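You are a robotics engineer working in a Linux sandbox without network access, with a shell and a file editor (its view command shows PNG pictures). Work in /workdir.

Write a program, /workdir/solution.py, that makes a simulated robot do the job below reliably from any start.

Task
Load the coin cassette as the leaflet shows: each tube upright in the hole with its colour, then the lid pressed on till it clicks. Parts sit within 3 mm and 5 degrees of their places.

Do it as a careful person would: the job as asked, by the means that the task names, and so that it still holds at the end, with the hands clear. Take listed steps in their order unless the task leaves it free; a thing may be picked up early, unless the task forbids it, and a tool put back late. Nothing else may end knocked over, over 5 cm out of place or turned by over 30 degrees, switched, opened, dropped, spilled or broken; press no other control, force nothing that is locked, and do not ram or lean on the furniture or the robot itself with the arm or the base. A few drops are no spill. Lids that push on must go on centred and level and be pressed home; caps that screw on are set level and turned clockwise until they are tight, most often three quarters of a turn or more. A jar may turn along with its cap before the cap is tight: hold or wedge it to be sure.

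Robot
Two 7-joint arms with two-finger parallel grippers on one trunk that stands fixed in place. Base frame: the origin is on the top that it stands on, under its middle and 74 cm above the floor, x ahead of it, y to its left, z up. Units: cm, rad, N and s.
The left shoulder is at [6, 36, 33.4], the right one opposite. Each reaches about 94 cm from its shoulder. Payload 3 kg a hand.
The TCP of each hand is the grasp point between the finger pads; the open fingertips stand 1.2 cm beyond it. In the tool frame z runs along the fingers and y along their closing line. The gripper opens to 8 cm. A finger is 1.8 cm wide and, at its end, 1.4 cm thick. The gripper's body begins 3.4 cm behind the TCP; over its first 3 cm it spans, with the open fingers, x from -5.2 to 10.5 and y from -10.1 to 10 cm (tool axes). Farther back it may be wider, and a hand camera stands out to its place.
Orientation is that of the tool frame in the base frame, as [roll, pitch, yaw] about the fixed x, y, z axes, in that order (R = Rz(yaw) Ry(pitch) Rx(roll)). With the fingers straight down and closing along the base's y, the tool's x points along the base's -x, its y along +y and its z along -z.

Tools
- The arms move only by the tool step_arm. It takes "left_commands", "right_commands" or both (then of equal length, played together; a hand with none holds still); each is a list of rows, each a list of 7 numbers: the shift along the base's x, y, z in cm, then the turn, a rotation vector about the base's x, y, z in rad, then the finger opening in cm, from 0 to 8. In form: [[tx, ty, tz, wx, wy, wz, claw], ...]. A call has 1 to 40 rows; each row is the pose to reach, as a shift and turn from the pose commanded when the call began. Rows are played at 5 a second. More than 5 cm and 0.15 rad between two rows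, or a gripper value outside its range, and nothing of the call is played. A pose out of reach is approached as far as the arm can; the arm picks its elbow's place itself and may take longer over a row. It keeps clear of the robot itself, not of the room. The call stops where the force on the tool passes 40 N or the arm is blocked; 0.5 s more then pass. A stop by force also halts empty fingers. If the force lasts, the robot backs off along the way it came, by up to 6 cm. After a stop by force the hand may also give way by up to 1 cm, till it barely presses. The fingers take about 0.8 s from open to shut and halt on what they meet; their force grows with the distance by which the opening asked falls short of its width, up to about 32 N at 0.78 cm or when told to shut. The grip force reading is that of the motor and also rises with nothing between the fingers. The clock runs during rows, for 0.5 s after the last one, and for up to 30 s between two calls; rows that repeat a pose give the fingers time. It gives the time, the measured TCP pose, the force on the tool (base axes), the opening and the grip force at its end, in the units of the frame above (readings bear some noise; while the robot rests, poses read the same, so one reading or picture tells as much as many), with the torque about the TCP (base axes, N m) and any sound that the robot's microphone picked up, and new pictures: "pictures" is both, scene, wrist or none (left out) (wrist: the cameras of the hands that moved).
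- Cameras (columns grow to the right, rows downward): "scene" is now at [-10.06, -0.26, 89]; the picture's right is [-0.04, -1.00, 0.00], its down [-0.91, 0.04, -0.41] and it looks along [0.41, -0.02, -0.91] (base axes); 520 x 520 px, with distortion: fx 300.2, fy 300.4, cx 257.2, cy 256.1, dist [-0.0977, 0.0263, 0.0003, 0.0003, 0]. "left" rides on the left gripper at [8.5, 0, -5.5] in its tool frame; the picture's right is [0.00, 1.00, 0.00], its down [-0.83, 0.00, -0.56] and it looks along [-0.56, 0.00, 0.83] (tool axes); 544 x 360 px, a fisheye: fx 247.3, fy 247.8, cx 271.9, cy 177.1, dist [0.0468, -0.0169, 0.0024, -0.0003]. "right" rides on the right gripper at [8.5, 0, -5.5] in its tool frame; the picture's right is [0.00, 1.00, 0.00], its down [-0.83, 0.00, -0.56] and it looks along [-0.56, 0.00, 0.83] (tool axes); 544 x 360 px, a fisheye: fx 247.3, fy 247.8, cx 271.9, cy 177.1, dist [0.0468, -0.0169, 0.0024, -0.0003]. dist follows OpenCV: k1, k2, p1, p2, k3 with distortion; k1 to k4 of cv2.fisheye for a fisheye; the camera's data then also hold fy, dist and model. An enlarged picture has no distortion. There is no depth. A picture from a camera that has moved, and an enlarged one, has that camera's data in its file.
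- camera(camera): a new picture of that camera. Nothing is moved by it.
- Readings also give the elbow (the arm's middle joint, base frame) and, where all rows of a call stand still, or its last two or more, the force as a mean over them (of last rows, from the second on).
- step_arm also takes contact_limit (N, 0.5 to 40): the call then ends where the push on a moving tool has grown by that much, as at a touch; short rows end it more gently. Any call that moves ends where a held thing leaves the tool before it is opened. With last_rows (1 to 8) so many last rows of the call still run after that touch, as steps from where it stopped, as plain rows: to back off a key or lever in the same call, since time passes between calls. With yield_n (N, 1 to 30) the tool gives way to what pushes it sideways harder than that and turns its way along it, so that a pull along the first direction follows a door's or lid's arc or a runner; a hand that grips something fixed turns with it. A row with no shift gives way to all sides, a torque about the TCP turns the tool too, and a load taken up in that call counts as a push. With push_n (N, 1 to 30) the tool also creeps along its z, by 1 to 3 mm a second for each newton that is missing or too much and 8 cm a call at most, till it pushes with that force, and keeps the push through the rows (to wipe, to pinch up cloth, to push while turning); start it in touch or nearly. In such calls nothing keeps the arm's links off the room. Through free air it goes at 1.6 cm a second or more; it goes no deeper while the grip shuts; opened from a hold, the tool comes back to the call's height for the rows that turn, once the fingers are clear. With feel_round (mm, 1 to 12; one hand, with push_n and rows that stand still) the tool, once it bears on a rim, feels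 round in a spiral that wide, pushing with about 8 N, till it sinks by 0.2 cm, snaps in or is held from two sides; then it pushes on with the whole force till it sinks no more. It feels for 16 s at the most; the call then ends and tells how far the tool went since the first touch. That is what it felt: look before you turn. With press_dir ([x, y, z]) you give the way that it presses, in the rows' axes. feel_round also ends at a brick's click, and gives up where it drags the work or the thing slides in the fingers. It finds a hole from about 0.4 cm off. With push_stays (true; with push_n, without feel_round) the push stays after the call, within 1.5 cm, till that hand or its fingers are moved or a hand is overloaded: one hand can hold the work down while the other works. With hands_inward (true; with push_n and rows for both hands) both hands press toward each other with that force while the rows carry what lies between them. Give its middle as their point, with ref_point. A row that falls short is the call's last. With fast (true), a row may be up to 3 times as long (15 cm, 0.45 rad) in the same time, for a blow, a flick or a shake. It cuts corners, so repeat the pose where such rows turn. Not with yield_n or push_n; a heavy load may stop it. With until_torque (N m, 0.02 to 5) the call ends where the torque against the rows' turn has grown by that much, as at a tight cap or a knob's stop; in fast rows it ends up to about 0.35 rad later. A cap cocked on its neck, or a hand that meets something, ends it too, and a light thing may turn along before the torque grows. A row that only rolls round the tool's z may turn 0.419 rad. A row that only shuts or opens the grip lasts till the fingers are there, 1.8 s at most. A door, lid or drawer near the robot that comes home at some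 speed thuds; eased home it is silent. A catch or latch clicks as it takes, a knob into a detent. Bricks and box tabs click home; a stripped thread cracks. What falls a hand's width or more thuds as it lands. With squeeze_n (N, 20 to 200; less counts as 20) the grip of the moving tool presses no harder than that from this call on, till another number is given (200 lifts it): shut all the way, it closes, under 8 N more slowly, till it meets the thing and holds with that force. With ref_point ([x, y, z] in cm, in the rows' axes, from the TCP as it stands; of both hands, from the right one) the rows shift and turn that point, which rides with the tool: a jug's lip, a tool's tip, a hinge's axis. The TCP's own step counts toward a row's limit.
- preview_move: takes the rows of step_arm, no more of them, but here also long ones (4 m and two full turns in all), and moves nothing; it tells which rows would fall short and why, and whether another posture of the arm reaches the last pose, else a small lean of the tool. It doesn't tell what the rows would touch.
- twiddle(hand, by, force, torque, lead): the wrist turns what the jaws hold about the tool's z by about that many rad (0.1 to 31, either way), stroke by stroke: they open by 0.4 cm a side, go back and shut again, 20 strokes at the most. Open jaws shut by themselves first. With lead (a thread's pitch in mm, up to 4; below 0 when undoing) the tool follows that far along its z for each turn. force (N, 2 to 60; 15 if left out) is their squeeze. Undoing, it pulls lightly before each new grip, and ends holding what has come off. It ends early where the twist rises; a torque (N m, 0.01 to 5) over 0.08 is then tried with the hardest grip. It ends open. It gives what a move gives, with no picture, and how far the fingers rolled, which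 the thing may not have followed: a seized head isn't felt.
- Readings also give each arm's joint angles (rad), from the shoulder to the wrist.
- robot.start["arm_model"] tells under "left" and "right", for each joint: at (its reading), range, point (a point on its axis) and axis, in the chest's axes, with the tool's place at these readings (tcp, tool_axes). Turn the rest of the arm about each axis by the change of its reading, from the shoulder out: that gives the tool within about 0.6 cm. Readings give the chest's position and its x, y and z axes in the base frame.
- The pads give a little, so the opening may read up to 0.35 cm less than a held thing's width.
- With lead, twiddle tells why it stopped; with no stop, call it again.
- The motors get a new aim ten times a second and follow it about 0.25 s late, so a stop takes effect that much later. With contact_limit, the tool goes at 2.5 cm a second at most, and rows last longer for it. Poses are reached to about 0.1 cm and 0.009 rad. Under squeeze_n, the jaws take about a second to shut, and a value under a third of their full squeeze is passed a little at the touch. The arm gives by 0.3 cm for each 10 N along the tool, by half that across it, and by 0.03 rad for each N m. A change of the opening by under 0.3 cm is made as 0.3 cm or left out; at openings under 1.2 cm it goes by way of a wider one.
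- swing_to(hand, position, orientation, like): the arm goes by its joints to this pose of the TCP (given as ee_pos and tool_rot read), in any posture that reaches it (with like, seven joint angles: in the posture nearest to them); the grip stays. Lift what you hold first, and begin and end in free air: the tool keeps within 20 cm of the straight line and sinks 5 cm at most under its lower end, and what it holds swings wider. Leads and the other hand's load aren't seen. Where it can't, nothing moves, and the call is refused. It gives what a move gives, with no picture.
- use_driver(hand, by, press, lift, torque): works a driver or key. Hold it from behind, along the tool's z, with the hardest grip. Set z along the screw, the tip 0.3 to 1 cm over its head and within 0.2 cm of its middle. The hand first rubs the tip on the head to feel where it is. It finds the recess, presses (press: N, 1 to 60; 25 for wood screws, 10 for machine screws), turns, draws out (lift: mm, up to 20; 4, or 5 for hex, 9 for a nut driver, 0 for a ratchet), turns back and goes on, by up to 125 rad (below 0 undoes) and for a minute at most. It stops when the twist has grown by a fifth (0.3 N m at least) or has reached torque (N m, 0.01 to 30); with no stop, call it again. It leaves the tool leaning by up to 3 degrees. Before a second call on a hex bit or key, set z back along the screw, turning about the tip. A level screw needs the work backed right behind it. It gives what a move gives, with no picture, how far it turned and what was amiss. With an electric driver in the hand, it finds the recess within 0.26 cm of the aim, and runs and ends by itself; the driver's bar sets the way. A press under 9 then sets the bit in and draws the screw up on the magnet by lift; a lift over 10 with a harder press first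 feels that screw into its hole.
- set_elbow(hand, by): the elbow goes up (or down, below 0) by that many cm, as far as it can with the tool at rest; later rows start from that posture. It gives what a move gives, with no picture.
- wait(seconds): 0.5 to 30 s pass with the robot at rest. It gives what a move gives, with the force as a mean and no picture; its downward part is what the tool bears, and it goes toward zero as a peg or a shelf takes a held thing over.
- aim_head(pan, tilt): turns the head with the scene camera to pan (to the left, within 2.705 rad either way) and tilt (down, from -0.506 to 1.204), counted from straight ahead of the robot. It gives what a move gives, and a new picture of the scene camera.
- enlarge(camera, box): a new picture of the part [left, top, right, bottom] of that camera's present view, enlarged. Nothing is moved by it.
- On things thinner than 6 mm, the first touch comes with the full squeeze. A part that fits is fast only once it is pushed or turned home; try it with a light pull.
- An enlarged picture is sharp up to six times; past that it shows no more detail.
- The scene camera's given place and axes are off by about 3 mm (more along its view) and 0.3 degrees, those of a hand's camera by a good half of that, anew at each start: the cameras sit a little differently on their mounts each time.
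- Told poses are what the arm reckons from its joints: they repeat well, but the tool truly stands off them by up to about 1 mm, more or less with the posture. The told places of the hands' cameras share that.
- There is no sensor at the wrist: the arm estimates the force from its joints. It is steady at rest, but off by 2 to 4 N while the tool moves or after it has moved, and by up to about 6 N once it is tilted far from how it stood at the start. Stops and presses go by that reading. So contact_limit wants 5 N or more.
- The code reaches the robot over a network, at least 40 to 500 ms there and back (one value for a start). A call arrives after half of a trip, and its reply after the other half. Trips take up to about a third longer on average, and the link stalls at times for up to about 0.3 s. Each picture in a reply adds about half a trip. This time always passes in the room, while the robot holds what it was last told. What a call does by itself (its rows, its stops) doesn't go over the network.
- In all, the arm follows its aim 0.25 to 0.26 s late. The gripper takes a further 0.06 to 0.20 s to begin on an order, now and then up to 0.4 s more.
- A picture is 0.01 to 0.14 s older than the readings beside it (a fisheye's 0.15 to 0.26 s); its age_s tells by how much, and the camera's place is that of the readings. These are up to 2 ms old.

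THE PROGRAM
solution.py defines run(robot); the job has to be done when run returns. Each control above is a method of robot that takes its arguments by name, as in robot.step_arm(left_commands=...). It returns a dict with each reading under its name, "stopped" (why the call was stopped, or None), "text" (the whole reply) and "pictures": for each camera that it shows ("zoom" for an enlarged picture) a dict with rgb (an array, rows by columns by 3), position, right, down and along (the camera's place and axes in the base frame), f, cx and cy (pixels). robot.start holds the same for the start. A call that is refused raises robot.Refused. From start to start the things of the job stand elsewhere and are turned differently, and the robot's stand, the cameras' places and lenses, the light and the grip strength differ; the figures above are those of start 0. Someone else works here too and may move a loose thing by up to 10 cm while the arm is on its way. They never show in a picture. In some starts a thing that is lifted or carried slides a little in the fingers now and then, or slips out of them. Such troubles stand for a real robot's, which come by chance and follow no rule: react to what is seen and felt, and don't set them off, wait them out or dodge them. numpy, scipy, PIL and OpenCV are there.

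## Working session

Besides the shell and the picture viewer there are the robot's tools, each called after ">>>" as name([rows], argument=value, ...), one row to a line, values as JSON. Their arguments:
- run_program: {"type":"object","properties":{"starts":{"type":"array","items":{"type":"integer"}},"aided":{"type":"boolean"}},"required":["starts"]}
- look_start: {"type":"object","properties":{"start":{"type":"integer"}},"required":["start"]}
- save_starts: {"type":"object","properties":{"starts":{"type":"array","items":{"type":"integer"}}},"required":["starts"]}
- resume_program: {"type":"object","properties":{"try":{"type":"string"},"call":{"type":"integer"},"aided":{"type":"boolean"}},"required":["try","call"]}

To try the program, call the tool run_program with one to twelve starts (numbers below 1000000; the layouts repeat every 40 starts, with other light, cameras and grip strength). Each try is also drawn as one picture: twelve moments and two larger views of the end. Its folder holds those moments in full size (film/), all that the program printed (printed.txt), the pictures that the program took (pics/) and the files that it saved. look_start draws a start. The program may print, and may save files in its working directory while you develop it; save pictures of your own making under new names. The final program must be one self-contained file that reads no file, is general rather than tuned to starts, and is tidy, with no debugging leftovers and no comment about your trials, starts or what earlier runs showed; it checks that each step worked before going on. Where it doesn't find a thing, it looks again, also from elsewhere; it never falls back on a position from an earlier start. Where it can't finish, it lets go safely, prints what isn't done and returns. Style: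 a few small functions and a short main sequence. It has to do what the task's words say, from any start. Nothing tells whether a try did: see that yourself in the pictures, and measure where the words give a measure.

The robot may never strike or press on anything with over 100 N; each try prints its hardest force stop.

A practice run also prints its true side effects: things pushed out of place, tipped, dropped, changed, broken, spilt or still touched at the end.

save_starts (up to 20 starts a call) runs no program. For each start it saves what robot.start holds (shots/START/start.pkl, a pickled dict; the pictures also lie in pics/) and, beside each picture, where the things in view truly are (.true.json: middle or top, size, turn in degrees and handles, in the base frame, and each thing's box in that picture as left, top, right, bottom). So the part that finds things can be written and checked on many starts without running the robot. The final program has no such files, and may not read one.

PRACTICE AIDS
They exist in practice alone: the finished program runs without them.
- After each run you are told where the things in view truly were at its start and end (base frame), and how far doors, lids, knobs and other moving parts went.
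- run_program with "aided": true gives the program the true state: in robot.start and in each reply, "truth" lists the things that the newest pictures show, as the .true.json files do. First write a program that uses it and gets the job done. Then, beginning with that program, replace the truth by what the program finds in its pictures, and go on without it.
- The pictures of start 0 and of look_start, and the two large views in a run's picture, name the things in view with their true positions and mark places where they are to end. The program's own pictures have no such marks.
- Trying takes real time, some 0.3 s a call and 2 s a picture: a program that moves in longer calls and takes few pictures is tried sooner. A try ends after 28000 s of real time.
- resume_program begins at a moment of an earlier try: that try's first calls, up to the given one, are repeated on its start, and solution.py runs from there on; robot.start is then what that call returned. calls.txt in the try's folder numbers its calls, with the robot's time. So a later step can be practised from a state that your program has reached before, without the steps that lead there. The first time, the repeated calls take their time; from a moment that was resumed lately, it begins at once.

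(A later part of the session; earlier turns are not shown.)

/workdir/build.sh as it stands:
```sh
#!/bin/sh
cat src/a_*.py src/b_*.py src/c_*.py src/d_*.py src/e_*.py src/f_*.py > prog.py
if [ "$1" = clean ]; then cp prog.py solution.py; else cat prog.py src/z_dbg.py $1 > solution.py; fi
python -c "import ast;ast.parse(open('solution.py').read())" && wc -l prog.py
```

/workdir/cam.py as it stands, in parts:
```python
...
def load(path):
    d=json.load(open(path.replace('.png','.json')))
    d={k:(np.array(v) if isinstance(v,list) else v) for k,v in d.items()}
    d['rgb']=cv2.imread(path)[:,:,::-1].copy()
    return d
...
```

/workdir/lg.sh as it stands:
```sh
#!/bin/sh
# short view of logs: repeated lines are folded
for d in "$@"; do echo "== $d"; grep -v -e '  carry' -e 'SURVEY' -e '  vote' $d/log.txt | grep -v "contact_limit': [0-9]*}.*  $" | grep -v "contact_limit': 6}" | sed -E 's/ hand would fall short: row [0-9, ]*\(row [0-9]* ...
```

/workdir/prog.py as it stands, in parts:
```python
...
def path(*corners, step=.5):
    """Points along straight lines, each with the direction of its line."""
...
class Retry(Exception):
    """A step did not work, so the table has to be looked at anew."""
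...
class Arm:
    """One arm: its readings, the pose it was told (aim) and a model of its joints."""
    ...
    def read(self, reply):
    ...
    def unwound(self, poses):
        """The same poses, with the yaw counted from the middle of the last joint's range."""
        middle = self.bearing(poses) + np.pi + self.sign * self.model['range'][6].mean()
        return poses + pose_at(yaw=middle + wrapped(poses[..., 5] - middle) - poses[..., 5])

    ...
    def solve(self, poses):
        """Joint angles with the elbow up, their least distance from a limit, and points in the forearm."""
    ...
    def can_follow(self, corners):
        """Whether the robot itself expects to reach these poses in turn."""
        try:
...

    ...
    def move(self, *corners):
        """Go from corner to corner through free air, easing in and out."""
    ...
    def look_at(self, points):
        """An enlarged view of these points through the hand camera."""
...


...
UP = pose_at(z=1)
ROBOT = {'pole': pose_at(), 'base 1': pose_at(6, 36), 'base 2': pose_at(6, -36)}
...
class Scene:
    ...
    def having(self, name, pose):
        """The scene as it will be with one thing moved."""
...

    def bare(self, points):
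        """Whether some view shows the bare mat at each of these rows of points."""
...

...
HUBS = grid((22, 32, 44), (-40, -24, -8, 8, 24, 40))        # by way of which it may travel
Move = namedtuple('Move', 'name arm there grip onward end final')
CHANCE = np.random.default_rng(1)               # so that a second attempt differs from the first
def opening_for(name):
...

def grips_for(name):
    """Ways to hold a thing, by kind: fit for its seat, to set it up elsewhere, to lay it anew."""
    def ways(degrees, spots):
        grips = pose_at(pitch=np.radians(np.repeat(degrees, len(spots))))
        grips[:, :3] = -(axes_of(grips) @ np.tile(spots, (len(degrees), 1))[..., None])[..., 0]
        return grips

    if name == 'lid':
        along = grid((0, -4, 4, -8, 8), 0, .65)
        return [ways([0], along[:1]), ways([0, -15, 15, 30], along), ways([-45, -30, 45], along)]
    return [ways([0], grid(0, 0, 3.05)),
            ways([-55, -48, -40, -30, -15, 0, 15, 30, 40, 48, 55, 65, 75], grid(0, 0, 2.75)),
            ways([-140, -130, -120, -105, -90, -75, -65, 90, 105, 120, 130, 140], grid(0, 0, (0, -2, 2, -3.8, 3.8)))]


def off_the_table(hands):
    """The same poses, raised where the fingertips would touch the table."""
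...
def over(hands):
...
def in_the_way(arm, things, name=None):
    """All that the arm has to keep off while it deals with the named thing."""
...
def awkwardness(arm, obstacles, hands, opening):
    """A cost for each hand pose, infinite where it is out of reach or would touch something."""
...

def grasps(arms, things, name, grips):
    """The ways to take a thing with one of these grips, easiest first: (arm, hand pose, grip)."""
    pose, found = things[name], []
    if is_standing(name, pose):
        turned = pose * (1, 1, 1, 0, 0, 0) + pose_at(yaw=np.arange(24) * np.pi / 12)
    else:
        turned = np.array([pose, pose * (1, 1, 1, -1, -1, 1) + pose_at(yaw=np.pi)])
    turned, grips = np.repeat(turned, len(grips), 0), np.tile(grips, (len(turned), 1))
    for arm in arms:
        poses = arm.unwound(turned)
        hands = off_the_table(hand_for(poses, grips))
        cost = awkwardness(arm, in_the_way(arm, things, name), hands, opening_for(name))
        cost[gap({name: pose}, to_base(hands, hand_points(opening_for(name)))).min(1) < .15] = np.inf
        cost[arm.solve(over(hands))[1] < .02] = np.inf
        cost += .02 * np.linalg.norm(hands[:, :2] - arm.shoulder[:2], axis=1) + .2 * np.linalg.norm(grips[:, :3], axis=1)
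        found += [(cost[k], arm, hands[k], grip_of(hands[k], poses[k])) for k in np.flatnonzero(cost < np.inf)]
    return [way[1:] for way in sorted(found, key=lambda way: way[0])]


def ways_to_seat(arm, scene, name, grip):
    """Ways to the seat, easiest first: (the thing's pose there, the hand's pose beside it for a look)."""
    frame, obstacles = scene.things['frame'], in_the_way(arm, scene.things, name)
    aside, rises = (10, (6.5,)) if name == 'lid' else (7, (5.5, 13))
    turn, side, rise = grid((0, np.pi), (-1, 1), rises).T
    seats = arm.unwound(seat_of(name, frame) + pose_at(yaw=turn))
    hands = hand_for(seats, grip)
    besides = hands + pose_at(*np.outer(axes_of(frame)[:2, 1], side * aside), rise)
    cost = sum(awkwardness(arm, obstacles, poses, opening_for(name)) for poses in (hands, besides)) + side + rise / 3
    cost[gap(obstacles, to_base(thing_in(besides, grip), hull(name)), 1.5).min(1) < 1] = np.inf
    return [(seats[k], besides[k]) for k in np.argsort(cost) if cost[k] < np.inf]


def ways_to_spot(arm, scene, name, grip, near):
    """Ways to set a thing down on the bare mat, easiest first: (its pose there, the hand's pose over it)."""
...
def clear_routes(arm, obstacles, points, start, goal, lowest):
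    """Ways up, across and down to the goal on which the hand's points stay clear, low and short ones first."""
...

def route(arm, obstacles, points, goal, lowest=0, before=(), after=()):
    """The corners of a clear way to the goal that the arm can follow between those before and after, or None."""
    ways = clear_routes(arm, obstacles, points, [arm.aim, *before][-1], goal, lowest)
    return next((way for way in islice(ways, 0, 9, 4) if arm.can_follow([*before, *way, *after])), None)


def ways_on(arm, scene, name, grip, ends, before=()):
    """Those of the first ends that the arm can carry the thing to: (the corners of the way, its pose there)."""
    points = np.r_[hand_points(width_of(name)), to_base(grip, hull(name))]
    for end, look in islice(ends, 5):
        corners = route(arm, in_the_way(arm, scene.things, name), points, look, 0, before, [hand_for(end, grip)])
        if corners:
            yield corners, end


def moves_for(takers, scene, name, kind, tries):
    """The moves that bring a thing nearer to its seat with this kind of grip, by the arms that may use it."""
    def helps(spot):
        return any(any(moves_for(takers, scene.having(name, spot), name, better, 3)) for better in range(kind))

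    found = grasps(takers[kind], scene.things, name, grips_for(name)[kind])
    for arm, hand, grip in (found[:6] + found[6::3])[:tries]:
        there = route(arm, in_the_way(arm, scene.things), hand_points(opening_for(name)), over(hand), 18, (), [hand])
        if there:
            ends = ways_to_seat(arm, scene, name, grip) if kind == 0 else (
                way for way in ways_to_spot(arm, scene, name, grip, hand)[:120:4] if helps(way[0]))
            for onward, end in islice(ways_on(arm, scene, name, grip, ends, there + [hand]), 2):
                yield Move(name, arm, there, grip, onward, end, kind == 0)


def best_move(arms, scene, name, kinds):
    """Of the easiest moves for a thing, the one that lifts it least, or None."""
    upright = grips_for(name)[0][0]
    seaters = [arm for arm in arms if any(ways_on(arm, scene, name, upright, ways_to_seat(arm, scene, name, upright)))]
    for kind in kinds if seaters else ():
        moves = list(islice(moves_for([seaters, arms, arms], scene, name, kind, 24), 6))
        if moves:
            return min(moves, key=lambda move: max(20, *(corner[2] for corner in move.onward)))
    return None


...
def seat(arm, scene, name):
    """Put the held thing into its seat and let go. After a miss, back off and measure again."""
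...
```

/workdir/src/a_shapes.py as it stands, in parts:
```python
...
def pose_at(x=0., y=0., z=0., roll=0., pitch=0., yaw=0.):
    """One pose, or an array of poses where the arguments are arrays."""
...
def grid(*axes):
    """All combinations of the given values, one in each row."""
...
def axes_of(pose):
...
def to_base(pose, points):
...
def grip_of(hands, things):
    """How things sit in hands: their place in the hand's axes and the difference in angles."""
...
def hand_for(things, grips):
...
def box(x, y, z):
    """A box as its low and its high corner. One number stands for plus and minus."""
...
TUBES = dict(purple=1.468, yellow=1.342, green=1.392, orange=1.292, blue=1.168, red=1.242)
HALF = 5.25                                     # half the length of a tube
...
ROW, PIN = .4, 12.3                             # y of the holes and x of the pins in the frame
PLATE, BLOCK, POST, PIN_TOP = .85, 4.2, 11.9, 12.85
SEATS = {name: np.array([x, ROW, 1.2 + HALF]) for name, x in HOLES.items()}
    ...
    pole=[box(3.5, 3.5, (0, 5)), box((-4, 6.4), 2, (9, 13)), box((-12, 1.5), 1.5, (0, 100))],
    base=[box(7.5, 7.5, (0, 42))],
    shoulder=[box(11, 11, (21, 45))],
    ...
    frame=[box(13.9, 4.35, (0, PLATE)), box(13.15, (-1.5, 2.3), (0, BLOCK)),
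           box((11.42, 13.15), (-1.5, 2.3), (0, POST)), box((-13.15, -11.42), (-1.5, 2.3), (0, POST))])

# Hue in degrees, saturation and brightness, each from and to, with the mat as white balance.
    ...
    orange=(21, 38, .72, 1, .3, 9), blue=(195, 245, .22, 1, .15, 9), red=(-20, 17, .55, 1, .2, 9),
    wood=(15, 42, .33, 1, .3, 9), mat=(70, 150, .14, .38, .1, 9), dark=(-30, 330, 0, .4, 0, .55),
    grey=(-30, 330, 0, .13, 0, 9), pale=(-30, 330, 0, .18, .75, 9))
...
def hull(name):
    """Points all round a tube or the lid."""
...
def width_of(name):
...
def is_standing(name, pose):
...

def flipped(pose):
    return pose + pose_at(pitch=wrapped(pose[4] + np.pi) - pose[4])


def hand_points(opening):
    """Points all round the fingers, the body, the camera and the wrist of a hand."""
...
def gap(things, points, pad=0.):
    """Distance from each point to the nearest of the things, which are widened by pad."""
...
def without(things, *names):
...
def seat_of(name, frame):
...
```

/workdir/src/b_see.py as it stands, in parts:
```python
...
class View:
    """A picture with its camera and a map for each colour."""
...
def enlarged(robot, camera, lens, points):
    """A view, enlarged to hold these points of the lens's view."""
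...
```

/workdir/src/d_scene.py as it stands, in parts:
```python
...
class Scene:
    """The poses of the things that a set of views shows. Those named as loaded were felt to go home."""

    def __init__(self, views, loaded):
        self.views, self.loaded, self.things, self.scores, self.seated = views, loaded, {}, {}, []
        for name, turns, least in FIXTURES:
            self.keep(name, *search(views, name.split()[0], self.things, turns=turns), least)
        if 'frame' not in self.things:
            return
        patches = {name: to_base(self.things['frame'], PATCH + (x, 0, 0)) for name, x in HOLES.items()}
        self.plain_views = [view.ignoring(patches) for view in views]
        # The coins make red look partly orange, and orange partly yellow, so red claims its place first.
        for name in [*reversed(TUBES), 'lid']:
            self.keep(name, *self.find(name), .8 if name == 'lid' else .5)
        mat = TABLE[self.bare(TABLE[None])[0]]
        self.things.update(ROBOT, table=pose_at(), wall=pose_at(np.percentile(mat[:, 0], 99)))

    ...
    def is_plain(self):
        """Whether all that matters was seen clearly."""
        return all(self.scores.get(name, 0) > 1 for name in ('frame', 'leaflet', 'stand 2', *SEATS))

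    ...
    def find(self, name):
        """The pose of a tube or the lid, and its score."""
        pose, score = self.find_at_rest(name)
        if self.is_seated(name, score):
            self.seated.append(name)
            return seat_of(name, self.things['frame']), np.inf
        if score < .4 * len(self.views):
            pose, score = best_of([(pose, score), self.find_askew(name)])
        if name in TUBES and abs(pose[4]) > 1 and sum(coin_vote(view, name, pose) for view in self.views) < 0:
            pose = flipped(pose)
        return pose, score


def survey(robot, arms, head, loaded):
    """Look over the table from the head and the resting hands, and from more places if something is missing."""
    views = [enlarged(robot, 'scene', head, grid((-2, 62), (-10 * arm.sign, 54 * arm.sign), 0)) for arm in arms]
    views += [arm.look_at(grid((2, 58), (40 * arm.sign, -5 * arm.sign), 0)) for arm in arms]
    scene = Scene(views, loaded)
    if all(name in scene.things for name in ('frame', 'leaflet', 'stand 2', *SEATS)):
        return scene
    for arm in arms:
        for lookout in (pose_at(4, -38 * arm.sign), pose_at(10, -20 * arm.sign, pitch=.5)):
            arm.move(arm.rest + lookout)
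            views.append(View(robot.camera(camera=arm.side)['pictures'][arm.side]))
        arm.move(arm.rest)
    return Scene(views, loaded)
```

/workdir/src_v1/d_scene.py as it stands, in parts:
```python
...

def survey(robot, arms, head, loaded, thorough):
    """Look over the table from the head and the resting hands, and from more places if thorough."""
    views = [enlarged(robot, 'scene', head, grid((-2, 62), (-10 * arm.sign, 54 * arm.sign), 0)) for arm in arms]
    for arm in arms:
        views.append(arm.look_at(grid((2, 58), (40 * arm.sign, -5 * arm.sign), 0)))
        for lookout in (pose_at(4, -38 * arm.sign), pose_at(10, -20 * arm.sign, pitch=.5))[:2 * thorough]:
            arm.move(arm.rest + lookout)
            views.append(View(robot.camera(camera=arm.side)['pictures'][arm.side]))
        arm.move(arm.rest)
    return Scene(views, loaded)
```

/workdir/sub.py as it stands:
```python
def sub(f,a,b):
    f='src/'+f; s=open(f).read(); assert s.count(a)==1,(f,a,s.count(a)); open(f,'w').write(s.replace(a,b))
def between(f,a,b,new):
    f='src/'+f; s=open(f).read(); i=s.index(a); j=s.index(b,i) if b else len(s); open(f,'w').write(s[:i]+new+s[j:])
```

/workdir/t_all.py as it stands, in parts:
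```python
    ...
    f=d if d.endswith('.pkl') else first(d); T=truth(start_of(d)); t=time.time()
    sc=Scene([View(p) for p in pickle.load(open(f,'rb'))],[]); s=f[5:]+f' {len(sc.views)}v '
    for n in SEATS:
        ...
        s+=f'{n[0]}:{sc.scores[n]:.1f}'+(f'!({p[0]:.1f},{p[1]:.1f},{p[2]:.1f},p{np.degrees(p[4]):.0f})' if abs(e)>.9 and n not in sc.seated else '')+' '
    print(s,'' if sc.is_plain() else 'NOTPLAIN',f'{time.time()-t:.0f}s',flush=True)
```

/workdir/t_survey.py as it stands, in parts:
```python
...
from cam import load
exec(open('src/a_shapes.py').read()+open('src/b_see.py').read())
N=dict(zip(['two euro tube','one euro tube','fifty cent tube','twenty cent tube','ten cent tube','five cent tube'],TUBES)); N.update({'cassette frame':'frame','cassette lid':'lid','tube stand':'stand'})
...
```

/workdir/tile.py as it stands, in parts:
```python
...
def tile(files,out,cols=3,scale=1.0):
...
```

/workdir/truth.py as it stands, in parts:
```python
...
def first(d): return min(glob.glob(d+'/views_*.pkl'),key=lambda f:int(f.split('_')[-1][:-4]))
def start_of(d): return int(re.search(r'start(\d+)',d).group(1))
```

```bash
cd /workdir && export OMP_NUM_THREADS=1 && python - <<'E'
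from sub import *
sub('a_shapes.py',"mat=(70, 150, .14, .38, .1, 9)","mat=(85, 135, .16, .36, .55, 9)")
sub('d_scene.py','''    def __init__(self, views, loaded):
        self.views, self.loaded, self.things, self.scores, self.seated = views, loaded, {}, {}, []
''','''    def __init__(self, views, loaded, thorough):
        self.views, self.loaded, self.thorough = views, loaded, thorough
        self.things, self.scores, self.seated = {}, {}, []
''')
sub('d_scene.py',"        if score < .4 * len(self.views):","        if self.thorough and score < .4 * len(self.views):")
sub('d_scene.py',"self.scores.get(name, 0) > 1 for","self.scores.get(name, 0) > .85 for")
between('d_scene.py','def survey(',None,'''def survey(robot, arms, head, loaded, thorough):
    """Look over the table from the head and the resting hands, and from more places if that leaves a doubt."""
    views = [enlarged(robot, 'scene', head, grid((-2, 62), (-10 * arm.sign, 54 * arm.sign), 0)) for arm in arms]
    views += [arm.look_at(grid((2, 58), (40 * arm.sign, -5 * arm.sign), 0)) for arm in arms]
    if not thorough and (scene := Scene(views, loaded, False)).is_plain():
        return scene
    for arm in arms:
        for lookout in (pose_at(4, -38 * arm.sign), pose_at(10, -20 * arm.sign, pitch=.5)):
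            arm.move(arm.rest + lookout)
            views.append(View(robot.camera(camera=arm.side)['pictures'][arm.side]))
        arm.move(arm.rest)
    scene = Scene(views, loaded, True)
    if 'frame' not in scene.things:
        raise Retry('frame: not to be seen')
    return scene
''')
E
./build.sh; sed -i "s/sc=Scene(\[View(p) for p in pickle.load(open(f,'rb'))\],\[\])/P=pickle.load(open(f,'rb')); sc=Scene([View(p) for p in P],[],len(P)>4)/; s/print(s,/print(s,'wall %.0f'%sc.things['wall'][0],/" t_all.py
(timeout 560 python t_all.py runs/017_start{0,1,3,5,6,7} runs/017_start6/views_186.pkl runs/017_start7/views_067.pkl runs/017_start5/views_025.pkl runs/017_start5/views_619.pkl runs/017_start5/views_419.pkl > v/1.txt &
timeout 560 python t_all.py runs/017_start{8,9,10,12,15,16} runs/016_start{4,13,14,24,25} > v/2.txt; wait; cat v/1.txt v/2.txt | sed 's/views_//;s/.pkl//;s/_start/ /')
```

```text
1018 prog.py
017 0/015 4v p:1.7 y:2.7 g:1.8 o:2.0 b:2.0 r:1.3 l:3.2  wall 74  17s
017 1/015 4v p:2.3 y:3.2 g:2.0 o:2.9 b:2.1 r:1.0 l:1.9  wall 74  16s
017 3/015 4v p:1.9 y:2.7 g:1.3 o:1.9 b:1.7 r:1.2 l:2.6  wall 74  16s
017 5/015 4v p:0.9 y:2.0 g:1.9 o:1.7 b:2.2 r:1.6 l:2.7  wall 58  17s
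017 6/015 4v p:2.3 y:1.7 g:1.2!(16.7,-45.2,5.2,p0) o:1.7 b:2.0 r:1.2 l:3.4  wall 74  16s
017 7/015 4v p:2.0!(19.2,-31.6,5.2,p0) y:2.4 g:1.7!(42.4,-37.5,5.2,p0) o:2.0 b:1.9 r:1.5 l:2.7  wall 75  16s
017 6/186 4v p:inf y:inf g:1.2!(16.6,-45.1,5.2,p0) o:2.0!(50.7,27.0,5.2,p0) b:2.0 r:1.9 l:3.4  wall 74  16s
017 7/067 4v p:0.9!(21.2,-5.4,5.2,p0) y:2.4 g:1.7!(42.4,-37.5,5.2,p0) o:2.0 b:1.8 r:1.6 l:2.7  wall 75  16s
017 5/025 8v p:3.2 y:4.7 g:2.6 o:4.0 b:4.0 r:4.0 l:5.6  wall 58  44s
017 5/619 4v p:inf y:inf g:inf o:1.6 b:1.8 r:1.7 l:2.3!(38.6,18.3,0.8,p0)  wall 58  16s
017 5/419 4v p:inf y:2.4!(38.9,32.7,1.3,p-90) g:2.0 o:1.6 b:2.2 r:1.7 l:2.3!(38.8,18.4,0.8,p0)  wall 58  18s
017 8/015 4v p:2.0 y:2.6 g:1.4 o:2.5!(14.0,-1.0,6.0,p0) b:2.0 r:1.7 l:2.0  wall 68  16s
017 9/015 4v p:1.4 y:1.8 g:1.5 o:2.0 b:1.6 r:1.9 l:3.0  wall 75  16s
017 10/015 4v p:2.5 y:1.9 g:2.3 o:1.4 b:1.8 r:1.2 l:3.3  wall 65  17s
017 12/015 4v p:2.7 y:2.1 g:2.5 o:1.7 b:2.6 r:1.6 l:3.0  wall 74  16s
017 15/015 4v p:2.2 y:3.1 g:1.6!(26.5,-50.8,5.2,p0) o:2.7 b:2.2 r:2.2 l:3.0  wall 74  16s
017 16/015 4v p:1.7!(11.8,-50.0,1.5,p90) y:2.3 g:2.1 o:2.3 b:2.1 r:1.8 l:3.7  wall 68  16s
016 4/013 4v p:2.8 y:3.1 g:2.3 o:2.6 b:1.8 r:2.1 l:3.4  wall 74  15s
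016 13/013 4v p:2.1 y:2.1 g:2.1 o:2.1 b:2.0 r:1.4 l:2.9  wall 74  14s
016 14/013 4v p:2.5 y:2.5 g:1.7 o:1.5 b:2.6 r:1.5 l:2.7  wall 72  15s
016 24/013 4v p:2.1 y:3.2 g:2.5 o:2.3 b:1.4 r:0.9 l:2.2  wall 74  14s
016 25/013 4v p:2.3 y:2.4 g:1.8 o:2.7 b:2.1 r:2.2 l:2.9  wall 74  14s
```

```bash
cd /workdir && python - <<'E'
from sub import *
sub('d_scene.py',"np.percentile(mat[:, 0], 99)))","np.percentile(mat[:, 0], 99) + 1))")
E
./build.sh; W=210 ./lg.sh runs/017_start0 | head -42; grep -A1 PLAN runs/017_start0/log.txt | sed -n '10,12p' | cut -c1-420
```

```text
1018 prog.py
== runs/017_start0
[26] PLAN purple right grip [ 0. 0. -3.05 0. 0. 0. ] top 15 final
[65] PLAN yellow right grip [ 0. 0. -3.05 0. 0. 0. ] top 15 final
[94] preview right would meet the robot's body; short by 2.2 cm and 0.0 rad
   +5 more
[120] PLAN green right grip [-2.66 0. -0.71 0. 1.31 0. ] top 18 [ 45. -39. 5.25 0. 0. 5.24]
[124] fit green [12.028, -24.959, 5.25, 0.0, 0.0, 4.451] -> [11.842, -25.526, 5.156, 0.0, 0.0, 4.451] q [0.64, 0.64] col 0.12
[128] preview right would meet the robot's body; short by 9.5 cm and 0.0 rad
   +2 more
[130] RETRY green: no way to carry it
[131] preview right would meet the robot's body; short by 14.5 cm and 0.0 rad
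[133] RETRY the right hand did not get where it was sent
[136] preview right would meet the robot's body; short by 9.7 cm and 0.0 rad
   +2 more
[139] RETRY the right hand did not get where it was sent
[170] PLAN blue right grip [ 1.89 0. -2.09 0. -0.96 0. ] top 14 [ 42. -33. 5.25 0. 0. 4.71]
[195] RETRY green: no way to reach it
[201] RETRY green: no way to reach it
[207] RETRY green: no way to reach it
[213] RETRY green: no way to reach it
[219] RETRY green: no way to reach it
[225] RETRY green: no way to reach it
[231] RETRY green: no way to reach it
[237] RETRY green: no way to reach it
[243] RETRY green: no way to reach it
[249] RETRY green: no way to reach it
[255] RETRY green: no way to reach it
[261] RETRY green: no way to reach it
[267] RETRY green: no way to reach it
[271] END
[170 558s] PLAN blue right there [ 30.   -66.    42.     0.     0.15   4.71] [ 35.62 -31.02  18.     0.    -0.61   2.49] [ 35.62 -31.02  14.     0.    -0.61   2.49] grip [ 1.89  0.   -2.09  0.   -0.96  0.  ] top 14 [ 42.   -33.     5.25   0.     0.     4.71]
[170 558s]   carry [ 35.62 -31.02   8.     0.    -0.61   2.49] [ 42.   -33.63  14.     0.     0.96   4.71] [ 42.   -33.63  14.     0.     0.96   4.71]
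```

```bash
cd /workdir && cat top.py; W=190 ./lg.sh runs/017_start5 | sed -n '1,40p'
```

```text
import sys,pickle
from tile import tile
exec(open('prog.py').read())
COL=dict(purple=(200,0,150),yellow=(0,220,220),green=(0,160,0),orange=(0,130,255),blue=(255,80,0),red=(0,0,255))
def top(things,bare=None,title='',extra=()):
    S=4; im=np.full((90*S,140*S,3),255,np.uint8)
    if bare is not None: im[cv2.resize(np.uint8(bare[::-1,::-1]),(140*S,90*S),interpolation=0)>0]=(215,240,215)
    def px(p): return np.int32(np.c_[(70-p[:,1])*S,(80-p[:,0])*S])
    for n,p in things.items():
        k=n.split()[0]
        if k in('table',): continue
        for lo,hi in SOLIDS[k]:
            pts=np.vstack([circle(0,0,z,hi[0])[:,:3] for z in(lo[2],hi[2])]) if k in ROUND else grid(*zip(lo,hi))
            cv2.polylines(im,[cv2.convexHull(px(to_base(p,pts)))],True,COL.get(n,(60,60,60)),1)
        if k in TUBES: cv2.circle(im,tuple(map(int,px(to_base(p,np.array([[0,0,HALF]])))[0])),4,COL[n],-1)
        if k=='frame': cv2.circle(im,tuple(map(int,px(seat_of('purple',p)[None])[0])),3,COL['purple'],1)
    for e in extra:
        for u in px(e): cv2.circle(im,tuple(map(int,u)),1,(0,0,0),-1)
    cv2.putText(im,title,(4,16),0,.6,(0,0,0)); cv2.rectangle(im,(0,0),(140*S-1,90*S-1),0); return im
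if __name__=='__main__':
    C=pickle.load(open('scenes.pkl','rb'))
    tile([top(*C[int(s)],s) for s in sys.argv[1:]],'v/a.png',3)
== runs/017_start5
[27] preview left would meet the robot's body; short by 8.2 cm and 0.07 rad
   +17 more
[56] preview right would meet the robot's body; short by 15.9 cm and 0.436 rad
   +1 more
[86] PLAN purple right grip [-2.04 0. -1.84 0. 0.84 0. ] top 32 [45. 15. 5.25 0. 0. 6.28]
[90] fit purple [0.963, -16.016, 5.25, 0.0, 0.0, 6.283] -> [1.115, -15.968, 5.014, 0.0, 0.0, 6.283] q [0.37, 0.76] col -0.52
[122] PLAN purple left grip [ 0. 0. -3.05 0. 0. 0. ] top 18 final
[129] preview left would meet the other arm; short by 2.4 cm and 0.017 rad
   +2 more
[131] RETRY purple: no way to carry it
[158] PLAN purple left grip [ 0. 0. -3.05 0. 0. 0. ] top 18 final
[165] preview left would meet the other arm; short by 2.4 cm and 0.017 rad
   +2 more
[167] RETRY purple: no way to carry it
[194] PLAN purple left grip [ 0. 0. -3.05 0. 0. 0. ] top 18 final
[201] preview left would meet the other arm; short by 2.4 cm and 0.052 rad
   +1 more
[208] RETRY purple: something is in its way
[235] PLAN purple left grip [ 0. 0. -3.05 0. 0. 0. ] top 18 final
[242] preview left would meet the other arm; short by 3.7 cm and 0.0 rad
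   +2 more
[244] RETRY purple: no way to carry it
[271] PLAN purple left grip [ 0. 0. -3.05 0. 0. 0. ] top 18 final
[312] preview left would meet the other arm; short by 17.2 cm and 0.0 rad
   +2 more
[328] preview left would meet the robot's body; short by 15.5 cm and 0.052 rad
   +2 more
[333] PLAN lid left grip [ 4.09 0. 0.17 0. -0.26 0. ] top 18 [39. 18. 0.8 0. 0. 0. ]
[345] RETRY lid: something is in its way
[396] PLAN yellow right grip [ 2. 0. -0.16 0. -1.57 0. ] top 8 [39. 33. 1.34 0. -1.57 6.81]
[441] PLAN yellow right grip [-2.57 0. -1.05 0. 1.31 0. ] top 14 [39. 39. 5.25 0. 0. 2.09]
[476] PLAN yellow left grip [ 0. 0. -3.05 0. 0. 0. ] top 18 final
[514] PLAN green left grip [ 0. 0. -3.05 0. 0. 0. ] top 15 final
[563] PLAN orange left grip [-1.77 0. -2.11 0. 0.7 0. ] top 23 [39. 33. 5.25 0. 0. 2.09]
[567] fit orange [11.118, 11.523, 5.95, 0.0, 0.0, 1.571] -> [11.302, 12.43, 6.114, 0.0, 0.0, 1.571] q [0.37, 0.55] col 0.19
[569] RETRY orange: something is in the way of the fingers
[602] PLAN orange left grip [-1.77 0. -2.11 0. 0.7 0. ] top 23 [39. 33. 5.25 0. 0. 2.09]
[606] fit orange [11.146, 11.574, 5.95, 0.0, 0.0, 1.833] -> [11.085, 12.365, 6.009, 0.0, 0.0, 1.833] q [0.51, 0.51] col 0.48
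[608] RETRY orange: something is in the way of the fingers
```

```bash
cd /workdir && export OMP_NUM_THREADS=1 && cat > mkcache.py <<'E'
import sys,os
from truth import *
exec(open('prog.py').read())
C=pickle.load(open('scenes.pkl','rb')) if os.path.exists('scenes.pkl') else {}
G=grid(np.arange(-10,80.1,1),np.arange(-70,70.1,1))
for d in sys.argv[1:]:
    sc=Scene([View(p) for p in pickle.load(open(first(d),'rb'))],[],False); C[start_of(d)%40]=(sc.things,sc.bare(G[None])[0].reshape(91,141))
pickle.dump(C,open('scenes.pkl','wb'))
E
timeout 500 python mkcache.py runs/017_start{0,1,3,5,6,7,8,9,10,12,15,16} runs/016_start{4,13,14,24,25} && python top.py 0 5 8 10 6 16
```

```text
(no output)
```

View /workdir/v/a.png

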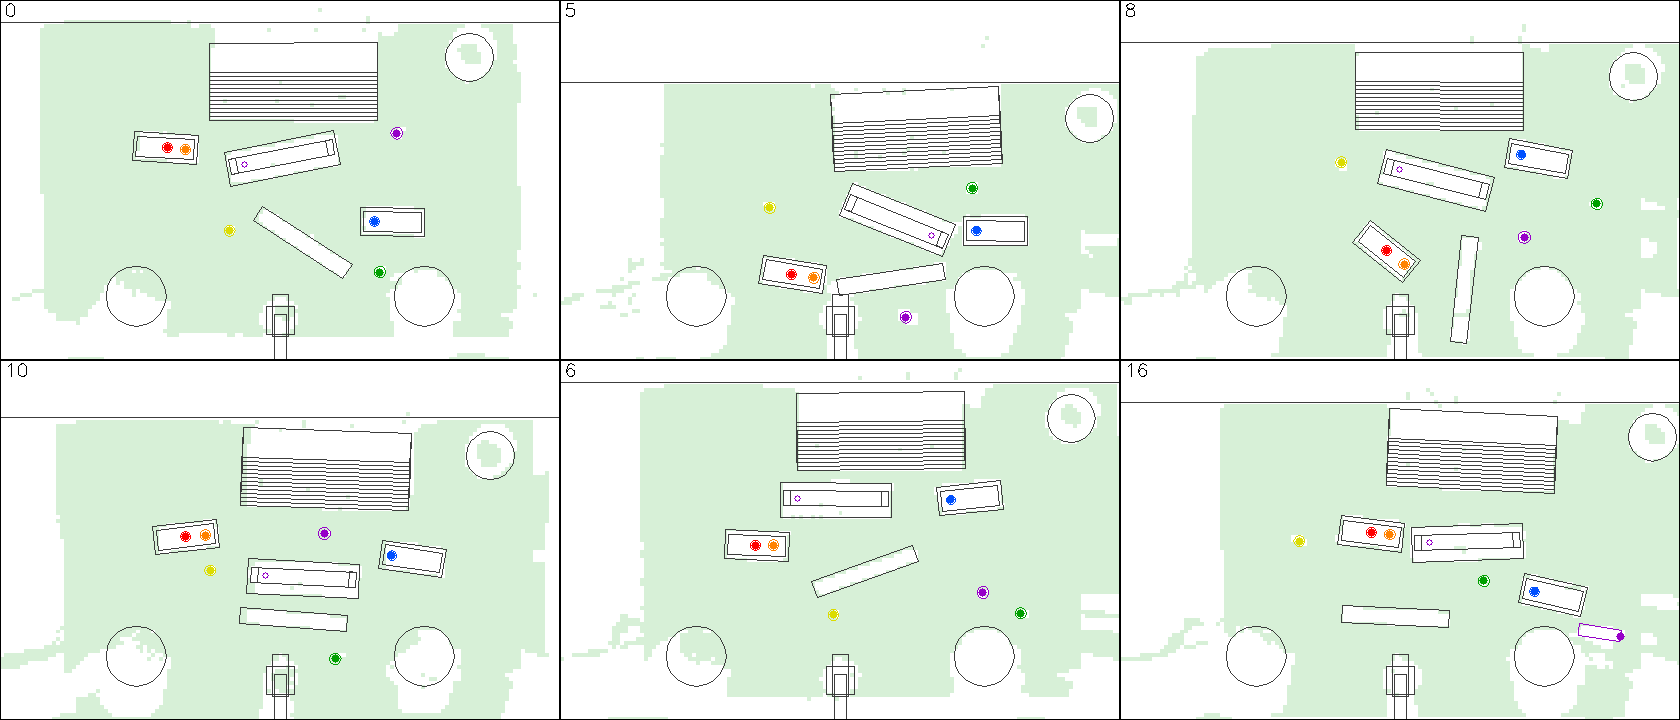

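```bash
cd /workdir && export OMP_NUM_THREADS=1 && python - <<'E'
from sub import *
sub('a_shapes.py',"base=[box(7.5, 7.5, (0, 42))],","base=[box(8.5, 8.5, (0, 42)), box(10, 10, (21, 42))],")
sub('a_shapes.py',"""           box((11.42, 13.15), (-1.5, 2.3), (0, POST)), box((-13.15, -11.42), (-1.5, 2.3), (0, POST))])""",
"""           box((11.42, 13.15), (-1.5, 2.3), (0, POST)), box((-13.15, -11.42), (-1.5, 2.3), (0, POST))]
    + [box((x - .4, x + .4), (0, .8), (0, PIN_TOP)) for x in (-PIN, PIN)])""")
sub('e_plan.py',"'name arm there grip onward end final')","'name kind arm there grip onward end')\nSEAT, STAND, LAY, SHOVE = range(4)              # the kinds of move, the most direct first")
sub('e_plan.py',"return [ways([0], grid(0, 0, 3.05)),","return [ways([0, -15, 15, -25, 25], grid(0, 0, 3.05)),")
sub('e_plan.py','"""Ways to hold a thing, by kind: fit for its seat, to set it up elsewhere, to lay it anew."""','"""Ways to hold a thing, by the kind of move: to seat it, to stand it elsewhere, to lay it anew."""')
between('e_plan.py','def grasps(','def ways_to_seat(','''def grasps(holds, things, name):
    """The ways to take a thing, given the grips for each arm, easiest first: (arm, hand pose, grip)."""
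    pose, found = things[name], []
    if is_standing(name, pose):
        turned = pose * (1, 1, 1, 0, 0, 0) + pose_at(yaw=np.arange(24) * np.pi / 12)
    else:
        turned = np.array([pose, pose * (1, 1, 1, -1, -1, 1) + pose_at(yaw=np.pi)])
    for arm, grips in holds.items():
        poses, grips = arm.unwound(np.repeat(turned, len(grips), 0)), np.tile(grips, (len(turned), 1))
        hands = off_the_table(hand_for(poses, grips))
        cost = awkwardness(arm, in_the_way(arm, things, name), hands, opening_for(name))
        cost[gap({name: pose}, to_base(hands, hand_points(opening_for(name)))).min(1) < .15] = np.inf
        cost[arm.solve(over(hands))[1] < .02] = np.inf
        cost += .02 * np.linalg.norm(hands[:, :2] - arm.shoulder[:2], axis=1) + .2 * np.linalg.norm(grips[:, :3], axis=1)
        found += [(cost[k], arm, hands[k], grip_of(hands[k], poses[k])) for k in np.flatnonzero(cost < np.inf)]
    return [way[1:] for way in sorted(found, key=lambda way: way[0])]


''')
between('e_plan.py','def route(',None,'''def route(arm, obstacles, points, goal, lowest=0, before=(), after=()):
    """The corners of a clear way to the goal that the arm can follow between those before and after, or None.

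    A slanted hand may also begin by drawing back along its fingers.
    """
    start = [arm.aim, *before][-1]
    back = start + pose_at(*np.outer(axes_of(start)[:, 2], (2, 5)))
    may_back = abs(start[4]) > .5 and gap(without(obstacles, *ROBOT), to_base(back, points)).min() > 0
    for first in [[], [back[1]]][:1 + may_back]:
        for way in islice(clear_routes(arm, obstacles, points, [start, *first][-1], goal, lowest), 0, 13, 4):
            if arm.can_follow([*before, *first, *way, *after]):
                return first + way
    return None


def ways_on(arm, scene, name, grip, ends, before=()):
    """Those of the first ends that the arm can carry the thing to: (the corners of the way, its pose there)."""
    points = np.r_[hand_points(width_of(name)), to_base(grip, hull(name))]
    for end, look in islice(ends, 5):
        corners = route(arm, in_the_way(arm, scene.things, name), points, look, 0, before, [hand_for(end, grip)])
        if corners:
            yield corners, end


def holds_for(arms, scene, name):
    """For each kind of grasp, the grips that each arm may use. For the seat: the least slanted that get there."""
    grips, seating = grips_for(name), {}
    for arm, grip in product(arms, grips[SEAT]):
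        if arm not in seating and any(ways_on(arm, scene, name, grip, ways_to_seat(arm, scene, name, grip))):
            seating[arm] = grip[None]
    return [seating, dict.fromkeys(arms, grips[STAND]), dict.fromkeys(arms, grips[LAY])]


def helps(holds, scene, name, spot, kind):
    """Whether a thing at this spot can be taken further by a more direct kind of move."""
    return any(any(carries(holds, scene.having(name, spot), name, better, 3)) for better in range(kind))


def carries(holds, scene, name, kind, tries=24):
    """The moves of this kind that carry a thing nearer to its seat."""
    found = grasps(holds[kind], scene.things, name)
    for arm, hand, grip in (found[:6] + found[6::3])[:tries]:
        there = route(arm, in_the_way(arm, scene.things), hand_points(opening_for(name)), over(hand), 18, (), [hand])
        if there:
            ends = ways_to_seat(arm, scene, name, grip) if kind == SEAT else (
                way for way in ways_to_spot(arm, scene, name, grip, hand)[:120:4] if helps(holds, scene, name, way[0], kind))
            for onward, end in islice(ways_on(arm, scene, name, grip, ends, there + [hand]), 2):
                yield Move(name, kind, arm, there, grip, onward, end)


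def shoves(holds, scene, name):
    """The moves that push a thing along the mat with the shut fingers, to where it can be grasped."""
    pose, others = scene.things[name], without(scene.things, name, 'table')
    outline = to_base(pose, hull(name))
    stances = off_the_table(grid(0, 0, (0, 2.3), 0, np.arange(-1.05, .8, .35), np.arange(12) * np.pi / 6))
    for length, heading in grid((7, 13, 20), pose[5] + np.arange(4) * np.pi / 2):
        way = pose_at(np.cos(heading), np.sin(heading))
        reach = (outline - pose[:3]) @ way[:3]
        end, stations = laid_flat(name, pose + length * way), np.outer(np.arange(0, length + 2, 3), way)
        ahead = pose[:3] + (reach.max() + length + 3) * way[:3]
        if gap(others, outline + stations[1:, None, :3]).min() < 0 or not scene.bare(ahead[None, None]).all():
            continue
        for arm in holds[LAY]:
            hands = arm.unwound(stances + pose * (1, 1, 0, 0, 0, 0) + (reach.min() - 2.7) * way)
            cost = sum(awkwardness(arm, in_the_way(arm, scene.things, name), hands + shift, 0) for shift in stations)
            cost[gap({name: pose}, to_base(hands, hand_points(0))).min(1) < .5] = np.inf
            for hand in hands[[k for k in np.argsort(cost)[:9:3] if cost[k] < np.inf]]:
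                onward = [hand, hand + (length + 1) * way]
                there = route(arm, in_the_way(arm, scene.things), hand_points(0), over(hand), 18, (), onward)
                if there and helps(holds, scene, name, end, SHOVE):
                    yield Move(name, SHOVE, arm, there, None, onward, end)


def best_move(arms, scene, name, kinds):
    """Of the easiest moves for a thing, the one that lifts it least, or None."""
    holds = holds_for(arms, scene, name)
    for kind in kinds if holds[SEAT] else ():
        moves = list(islice(shoves(holds, scene, name), 1) if kind == SHOVE else islice(carries(holds, scene, name, kind), 6))
        if moves:
            return min(moves, key=lambda move: max(20, *(corner[2] for corner in move.onward)))
    return None


def plan(arms, scene, wanted):
    """The next move for the wanted thing, or else for one that is in its way."""
    def distance(name):
        return np.linalg.norm((scene.things[name] - places)[:, :2], axis=1).min()

    if wanted not in scene.things:
        raise Retry(f'{wanted}: not to be seen')
    places, cleared = np.array([scene.things[wanted], seat_of(wanted, scene.things['frame'])]), scene
    near = [name for name in without(SEATS, wanted, *scene.seated) if name in scene.things and distance(name) < 22]
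    move = best_move(arms, scene, wanted, (SEAT, STAND, LAY))
    for name in sorted(near, key=distance):
        cleared = cleared.having(name, -100 * UP)
        if not move and best_move(arms, cleared, wanted, (SEAT, STAND, LAY)):
            move = best_move(arms, scene, name, (STAND, LAY))
    move = move or best_move(arms, scene, wanted, (SHOVE,))
    if not move:
        raise Retry(f'{wanted}: no way to reach it')
    return move
''')
sub('a_shapes.py','''def flipped(pose):''','''def laid_flat(name, pose, pitch=None):
    """The pose of a thing at rest on the mat: a tube stands or lies, whichever is nearer to its pitch."""
    pitch = 0 if name == 'lid' or is_standing(name, pose) else np.pi / 2 * np.sign(pose[4])
    return pose_at(*pose[:2], .8 if name == 'lid' else TUBES[name] if pitch else HALF, 0, pitch, pose[5])


def flipped(pose):''')
sub('a_shapes.py',"def laid_flat(name, pose, pitch=None):","def laid_flat(name, pose):")
sub('a_shapes.py',"a tube stands or lies, whichever is nearer to its pitch.","a tube that does not stand lies.")
E
./build.sh
cat > t_plan.py <<'E'
import time,sys,pickle
exec(open('prog.py').read())
np.set_printoptions(precision=1,suppress=True,linewidth=200)
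class R:
    Refused=KeyError
    def preview_move(s,**k): assert len(list(k.values())[0])<=40; return dict(text='every row is in reach')
C=pickle.load(open('scenes.pkl','rb'))
def setup(st,flip=False):
    r=R(); r.start=pickle.load(open(f'shots/{st}/start.pkl','rb')); arms=[Arm(r,s) for s in('left','right')]
    for a in arms: a.aim=a.rest
    sc=Scene.__new__(Scene); sc.things={k:v.copy() for k,v in C[st][0].items()}; sc.seated=[]
    sc.bare=lambda p: C[st][1][(p[...,0]+10).round().astype(int).clip(0,90),(p[...,1]+70).round().astype(int).clip(0,140)] | (gap({k:v for k,v in C[st][0].items() if k in SEATS},p*(1,1,0)+(0,0,.5))<2)
    if flip:
        for n in TUBES:
            if abs(sc.things[n][4])>.1: sc.things[n]=sc.things[n]-pose_at(pitch=np.pi)
    return arms,sc
def solve_one(arms,sc,n):
    s=''
    for it in range(6):
        try: m=plan(arms,sc,n)
        except Retry as e: return s+f'**{n} FAIL {sc.things[n][[0,1,5]]} '
        s+=f"{m.name[0]}{m.arm.side[0].upper()}"+(f"SHOVE({sc.things[m.name][:2].round().astype(int)}>{m.end[:2].astype(int)})" if m.kind==SHOVE else f"z{max(p[2] for p in m.onward):.0f}"+('t'*(abs(m.grip[4])>.1) if m.kind==SEAT else f"(g{np.degrees(m.grip[4]):.0f} {sc.things[m.name][:2].round().astype(int)})"))+' '
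        sc.things[m.name]=m.end
        if m.kind==SEAT: return s
    return s+'**LOOP '
def simulate(st,flip=False):
    arms,sc=setup(st,flip); s=f'{st}{"f"*flip}: '; T=time.time()
    for n in SEATS:
        s+=solve_one(arms,sc,n); sc.things[n]=seat_of(n,sc.things['frame']); sc.seated.append(n)
    print(s,f'{time.time()-T:.0f}s',flush=True)
if __name__=='__main__':
    for st in map(int,sys.argv[1:]) if sys.argv[1:] else sorted(C): simulate(st)
E
(timeout 550 python t_plan.py 10 5 6 8 1 3 24 > v/1.txt 2>&1 & timeout 550 python t_plan.py 0 7 9 13 15 16 25 > v/2.txt 2>&1; wait; cat v/1.txt v/2.txt)
```

```text
1071 prog.py
Traceback (most recent call last):
  File "/workdir/t_plan.py", line 32, in <module>
    for st in map(int,sys.argv[1:]) if sys.argv[1:] else sorted(C): simulate(st)
                                                                    ~~~~~~~~^^^^
  File "/workdir/t_plan.py", line 29, in simulate
    s+=solve_one(arms,sc,n); sc.things[n]=seat_of(n,sc.things['frame']); sc.seated.append(n)
       ~~~~~~~~~^^^^^^^^^^^
  File "/workdir/t_plan.py", line 22, in solve_one
    s+=f"{m.name[0]}{m.arm.side[0].upper()}"+(f"SHOVE({sc.things[m.name][:2].round().astype(int)}>{m.end[:2].astype(int)})" if m.kind==SHOVE else f"z{max(p[2] for p in m.onward):.0f}"+('t'*(abs(m.grip[4])>.1) if m.kind==SEAT else f"(g{np.degrees(m.grip[4]):.0f} {sc.things[m.name][:2].round().astype(int)})"))+' '
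                                                                                                                                                                                         ~~~^^~~~~~~~~~~~~~~~~~~
TypeError: can't multiply sequence by non-int of type 'numpy.bool'
Traceback (most recent call last):
  File "/workdir/t_plan.py", line 32, in <module>
    for st in map(int,sys.argv[1:]) if sys.argv[1:] else sorted(C): simulate(st)
                                                                    ~~~~~~~~^^^^
  File "/workdir/t_plan.py", line 29, in simulate
    s+=solve_one(arms,sc,n); sc.things[n]=seat_of(n,sc.things['frame']); sc.seated.append(n)
       ~~~~~~~~~^^^^^^^^^^^
  File "/workdir/t_plan.py", line 22, in solve_one
    s+=f"{m.name[0]}{m.arm.side[0].upper()}"+(f"SHOVE({sc.things[m.name][:2].round().astype(int)}>{m.end[:2].astype(int)})" if m.kind==SHOVE else f"z{max(p[2] for p in m.onward):.0f}"+('t'*(abs(m.grip[4])>.1) if m.kind==SEAT else f"(g{np.degrees(m.grip[4]):.0f} {sc.things[m.name][:2].round().astype(int)})"))+' '
                                                                                                                                                                                         ~~~^^~~~~~~~~~~~~~~~~~~
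TypeError: can't multiply sequence by non-int of type 'numpy.bool'
```

```bash
cd /workdir && export OMP_NUM_THREADS=1 && sed -i "s/'t'\*(abs(m.grip\[4\])>.1)/'t'*int(abs(m.grip[4])>.1)/" t_plan.py && (timeout 560 python t_plan.py 10 5 6 8 1 3 24 > v/1.txt 2>&1 & timeout 560 python t_plan.py 0 7 9 13 15 16 25 > v/2.txt 2>&1; wait; cat v/1.txt v/2.txt)
```

```text
10: pRz15 yRz15 gLz15 oRz15 bLz15 rRz15t **lid FAIL [15.1 -3.4  4.6]  15s
5: pLz15 yRz18t gLz15 oRz15t bRz23(g65 [ 22 -34]) bRz23 rRz15 lLz20  19s
6: pRz14(g65 [ 22 -36]) pRz15 yRz15 gRz14(g75 [ 17 -45]) gRz15 oRz15 bRz18 rRz15 lLz20  13s
8: pRz15(g75 [ 21 -31]) pRz22 yLz15 gRz18(g40 [ 29 -49]) gRz15 oLz15 bRz15 rRz22 lLz18(g15 [  8 -16]) lLz20  26s
1: pRz15 yLz15 gRz22 oLz15 bLz18 rRz15 lRz8(g30 [ 16 -21]) lRz20  14s
3: pRz15(g-40 [ 23 -37]) pRz15 yRz15 gRz14(g-40 [ 29 -49]) gRz15 oRz15 bLz15 rRz15 lRz8(g30 [ 21 -20]) lLz20  24s
24: pRz23 yRz18(g-75 [ 8 12]) yRz14(g75 [36 24]) yLz15 gRz15 oRz15 bRz15 rRz15 lLz20  22s
0: pRz15 yRz15 gRz18(g75 [ 12 -25]) gRz15 oLz15 bLz15 rLz15 lLz20  11s
7: pRz18(g75 [ 19 -32]) pRz23 yLz15 gRz15t oLz15 bLz23 rLz15 lRz8(g0 [24 12]) lLz20  16s
9: pLz15(g-40 [ 18 -28]) pRz15 yLz14(g75 [25 31]) yLz22 gLz15 oRz15 bRz15 rRz15 lRz20  14s
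13: pRz15(g-90 [ 44 -30]) pLz14(g75 [24  6]) pRz15 yRz15 gRz14(g75 [ 10 -24]) gRz15 oRz15 bLz15 rRz15 lLz20  23s
15: pRz15 yRz15 gRz14(g-48 [ 26 -51]) gRz15 oRz15 bRz15(g75 [ 21 -31]) bRz15 rRz18 lLz20  15s
16: pRz14(g-40 [ 12 -50]) pRz18 yRz15 gLz15 oLz18 bRz15(g-48 [ 22 -34]) bRz18 rLz15 lRz15(g30 [16  1]) lRz20  23s
25: pLz18 yLz14(g75 [18 27]) yRz15 gRz14(g-40 [ 28 -45]) gRz18 oRz15 bLz15 rRz15 lRz18(g30 [ 21 -22]) lLz20  21s
```

```bash
cd /workdir && export OMP_NUM_THREADS=1 && cat > t_shove.py <<'E'
from t_plan import *
def why(arms,scene,name):
    holds=holds_for(arms,scene,name); print('seat',[a.side for a in holds[0]],[len(grasps(holds[k],scene.things,name)) for k in range(3)])
    pose, others = scene.things[name], without(scene.things, name, 'table')
    outline = to_base(pose, hull(name))
    stances = off_the_table(grid(0, 0, (0, 2.3), 0, np.arange(-1.05, .8, .35), np.arange(12) * np.pi / 6))
    for length, heading in grid((7, 13, 20), pose[5] + np.arange(4) * np.pi / 2):
        way = pose_at(np.cos(heading), np.sin(heading)); reach = (outline - pose[:3]) @ way[:3]
        end, stations = laid_flat(name, pose + length * way), np.outer(np.arange(0, length + 2, 3), way)
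        ahead = pose[:3] + (reach.max() + length + 3) * way[:3]
        g=gap(others, outline + stations[1:, None, :3]).min(); b=scene.bare(ahead[None, None]).all(); s=f'{length} {way[:2]} gap {g:.1f} bare {b} '
        if g>0:
          for arm in arms:
            hands = arm.unwound(stances + pose * (1, 1, 0, 0, 0, 0) + (reach.min() - 2.7) * way)
            c=[awkwardness(arm, in_the_way(arm, scene.things, name), hands + shift, 0) for shift in stations]
            s+=f'{arm.side} {[int(np.isfinite(x).sum()) for x in c]} all {np.isfinite(sum(c)).sum()} '
          s+=f'helps {helps(holds,scene,name,end,3)}'
        print(s)
if __name__=='__main__':
    arms,sc=setup(10)
    for n in TUBES: sc.things[n]=seat_of(n,sc.things['frame']); sc.seated.append(n)
    why(arms,sc,'lid')
E
timeout 500 python t_shove.py
```

```text
seat ['left', 'right'] [0, 0, 0]
7.0 [-0.1 -1. ] gap 3.5 bare True left [8, 6, 7] all 0 right [18, 20, 11] all 4 helps False
7.0 [ 1.  -0.1] gap -0.0 bare False 
7.0 [0.1 1. ] gap 3.5 bare True left [2, 14, 18] all 0 right [0, 3, 10] all 0 helps True
7.0 [-1.   0.1] gap 3.5 bare True left [0, 0, 2] all 0 right [0, 0, 2] all 0 helps True
13.0 [-0.1 -1. ] gap 0.9 bare True left [8, 6, 7, 2, 4] all 0 right [18, 20, 11, 2, 4] all 2 helps False
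13.0 [ 1.  -0.1] gap -1.6 bare True 
13.0 [0.1 1. ] gap 3.5 bare True left [2, 14, 18, 12, 6] all 0 right [0, 3, 10, 10, 6] all 0 helps True
13.0 [-1.   0.1] gap -1.6 bare True 
20.0 [-0.1 -1. ] gap -1.6 bare False 
20.0 [ 1.  -0.1] gap -1.6 bare True 
20.0 [0.1 1. ] gap 2.6 bare True left [2, 14, 18, 12, 6, 2, 2, 2] all 0 right [0, 3, 10, 10, 6, 2, 2, 2] all 0 helps True
20.0 [-1.   0.1] gap -1.6 bare False 
```

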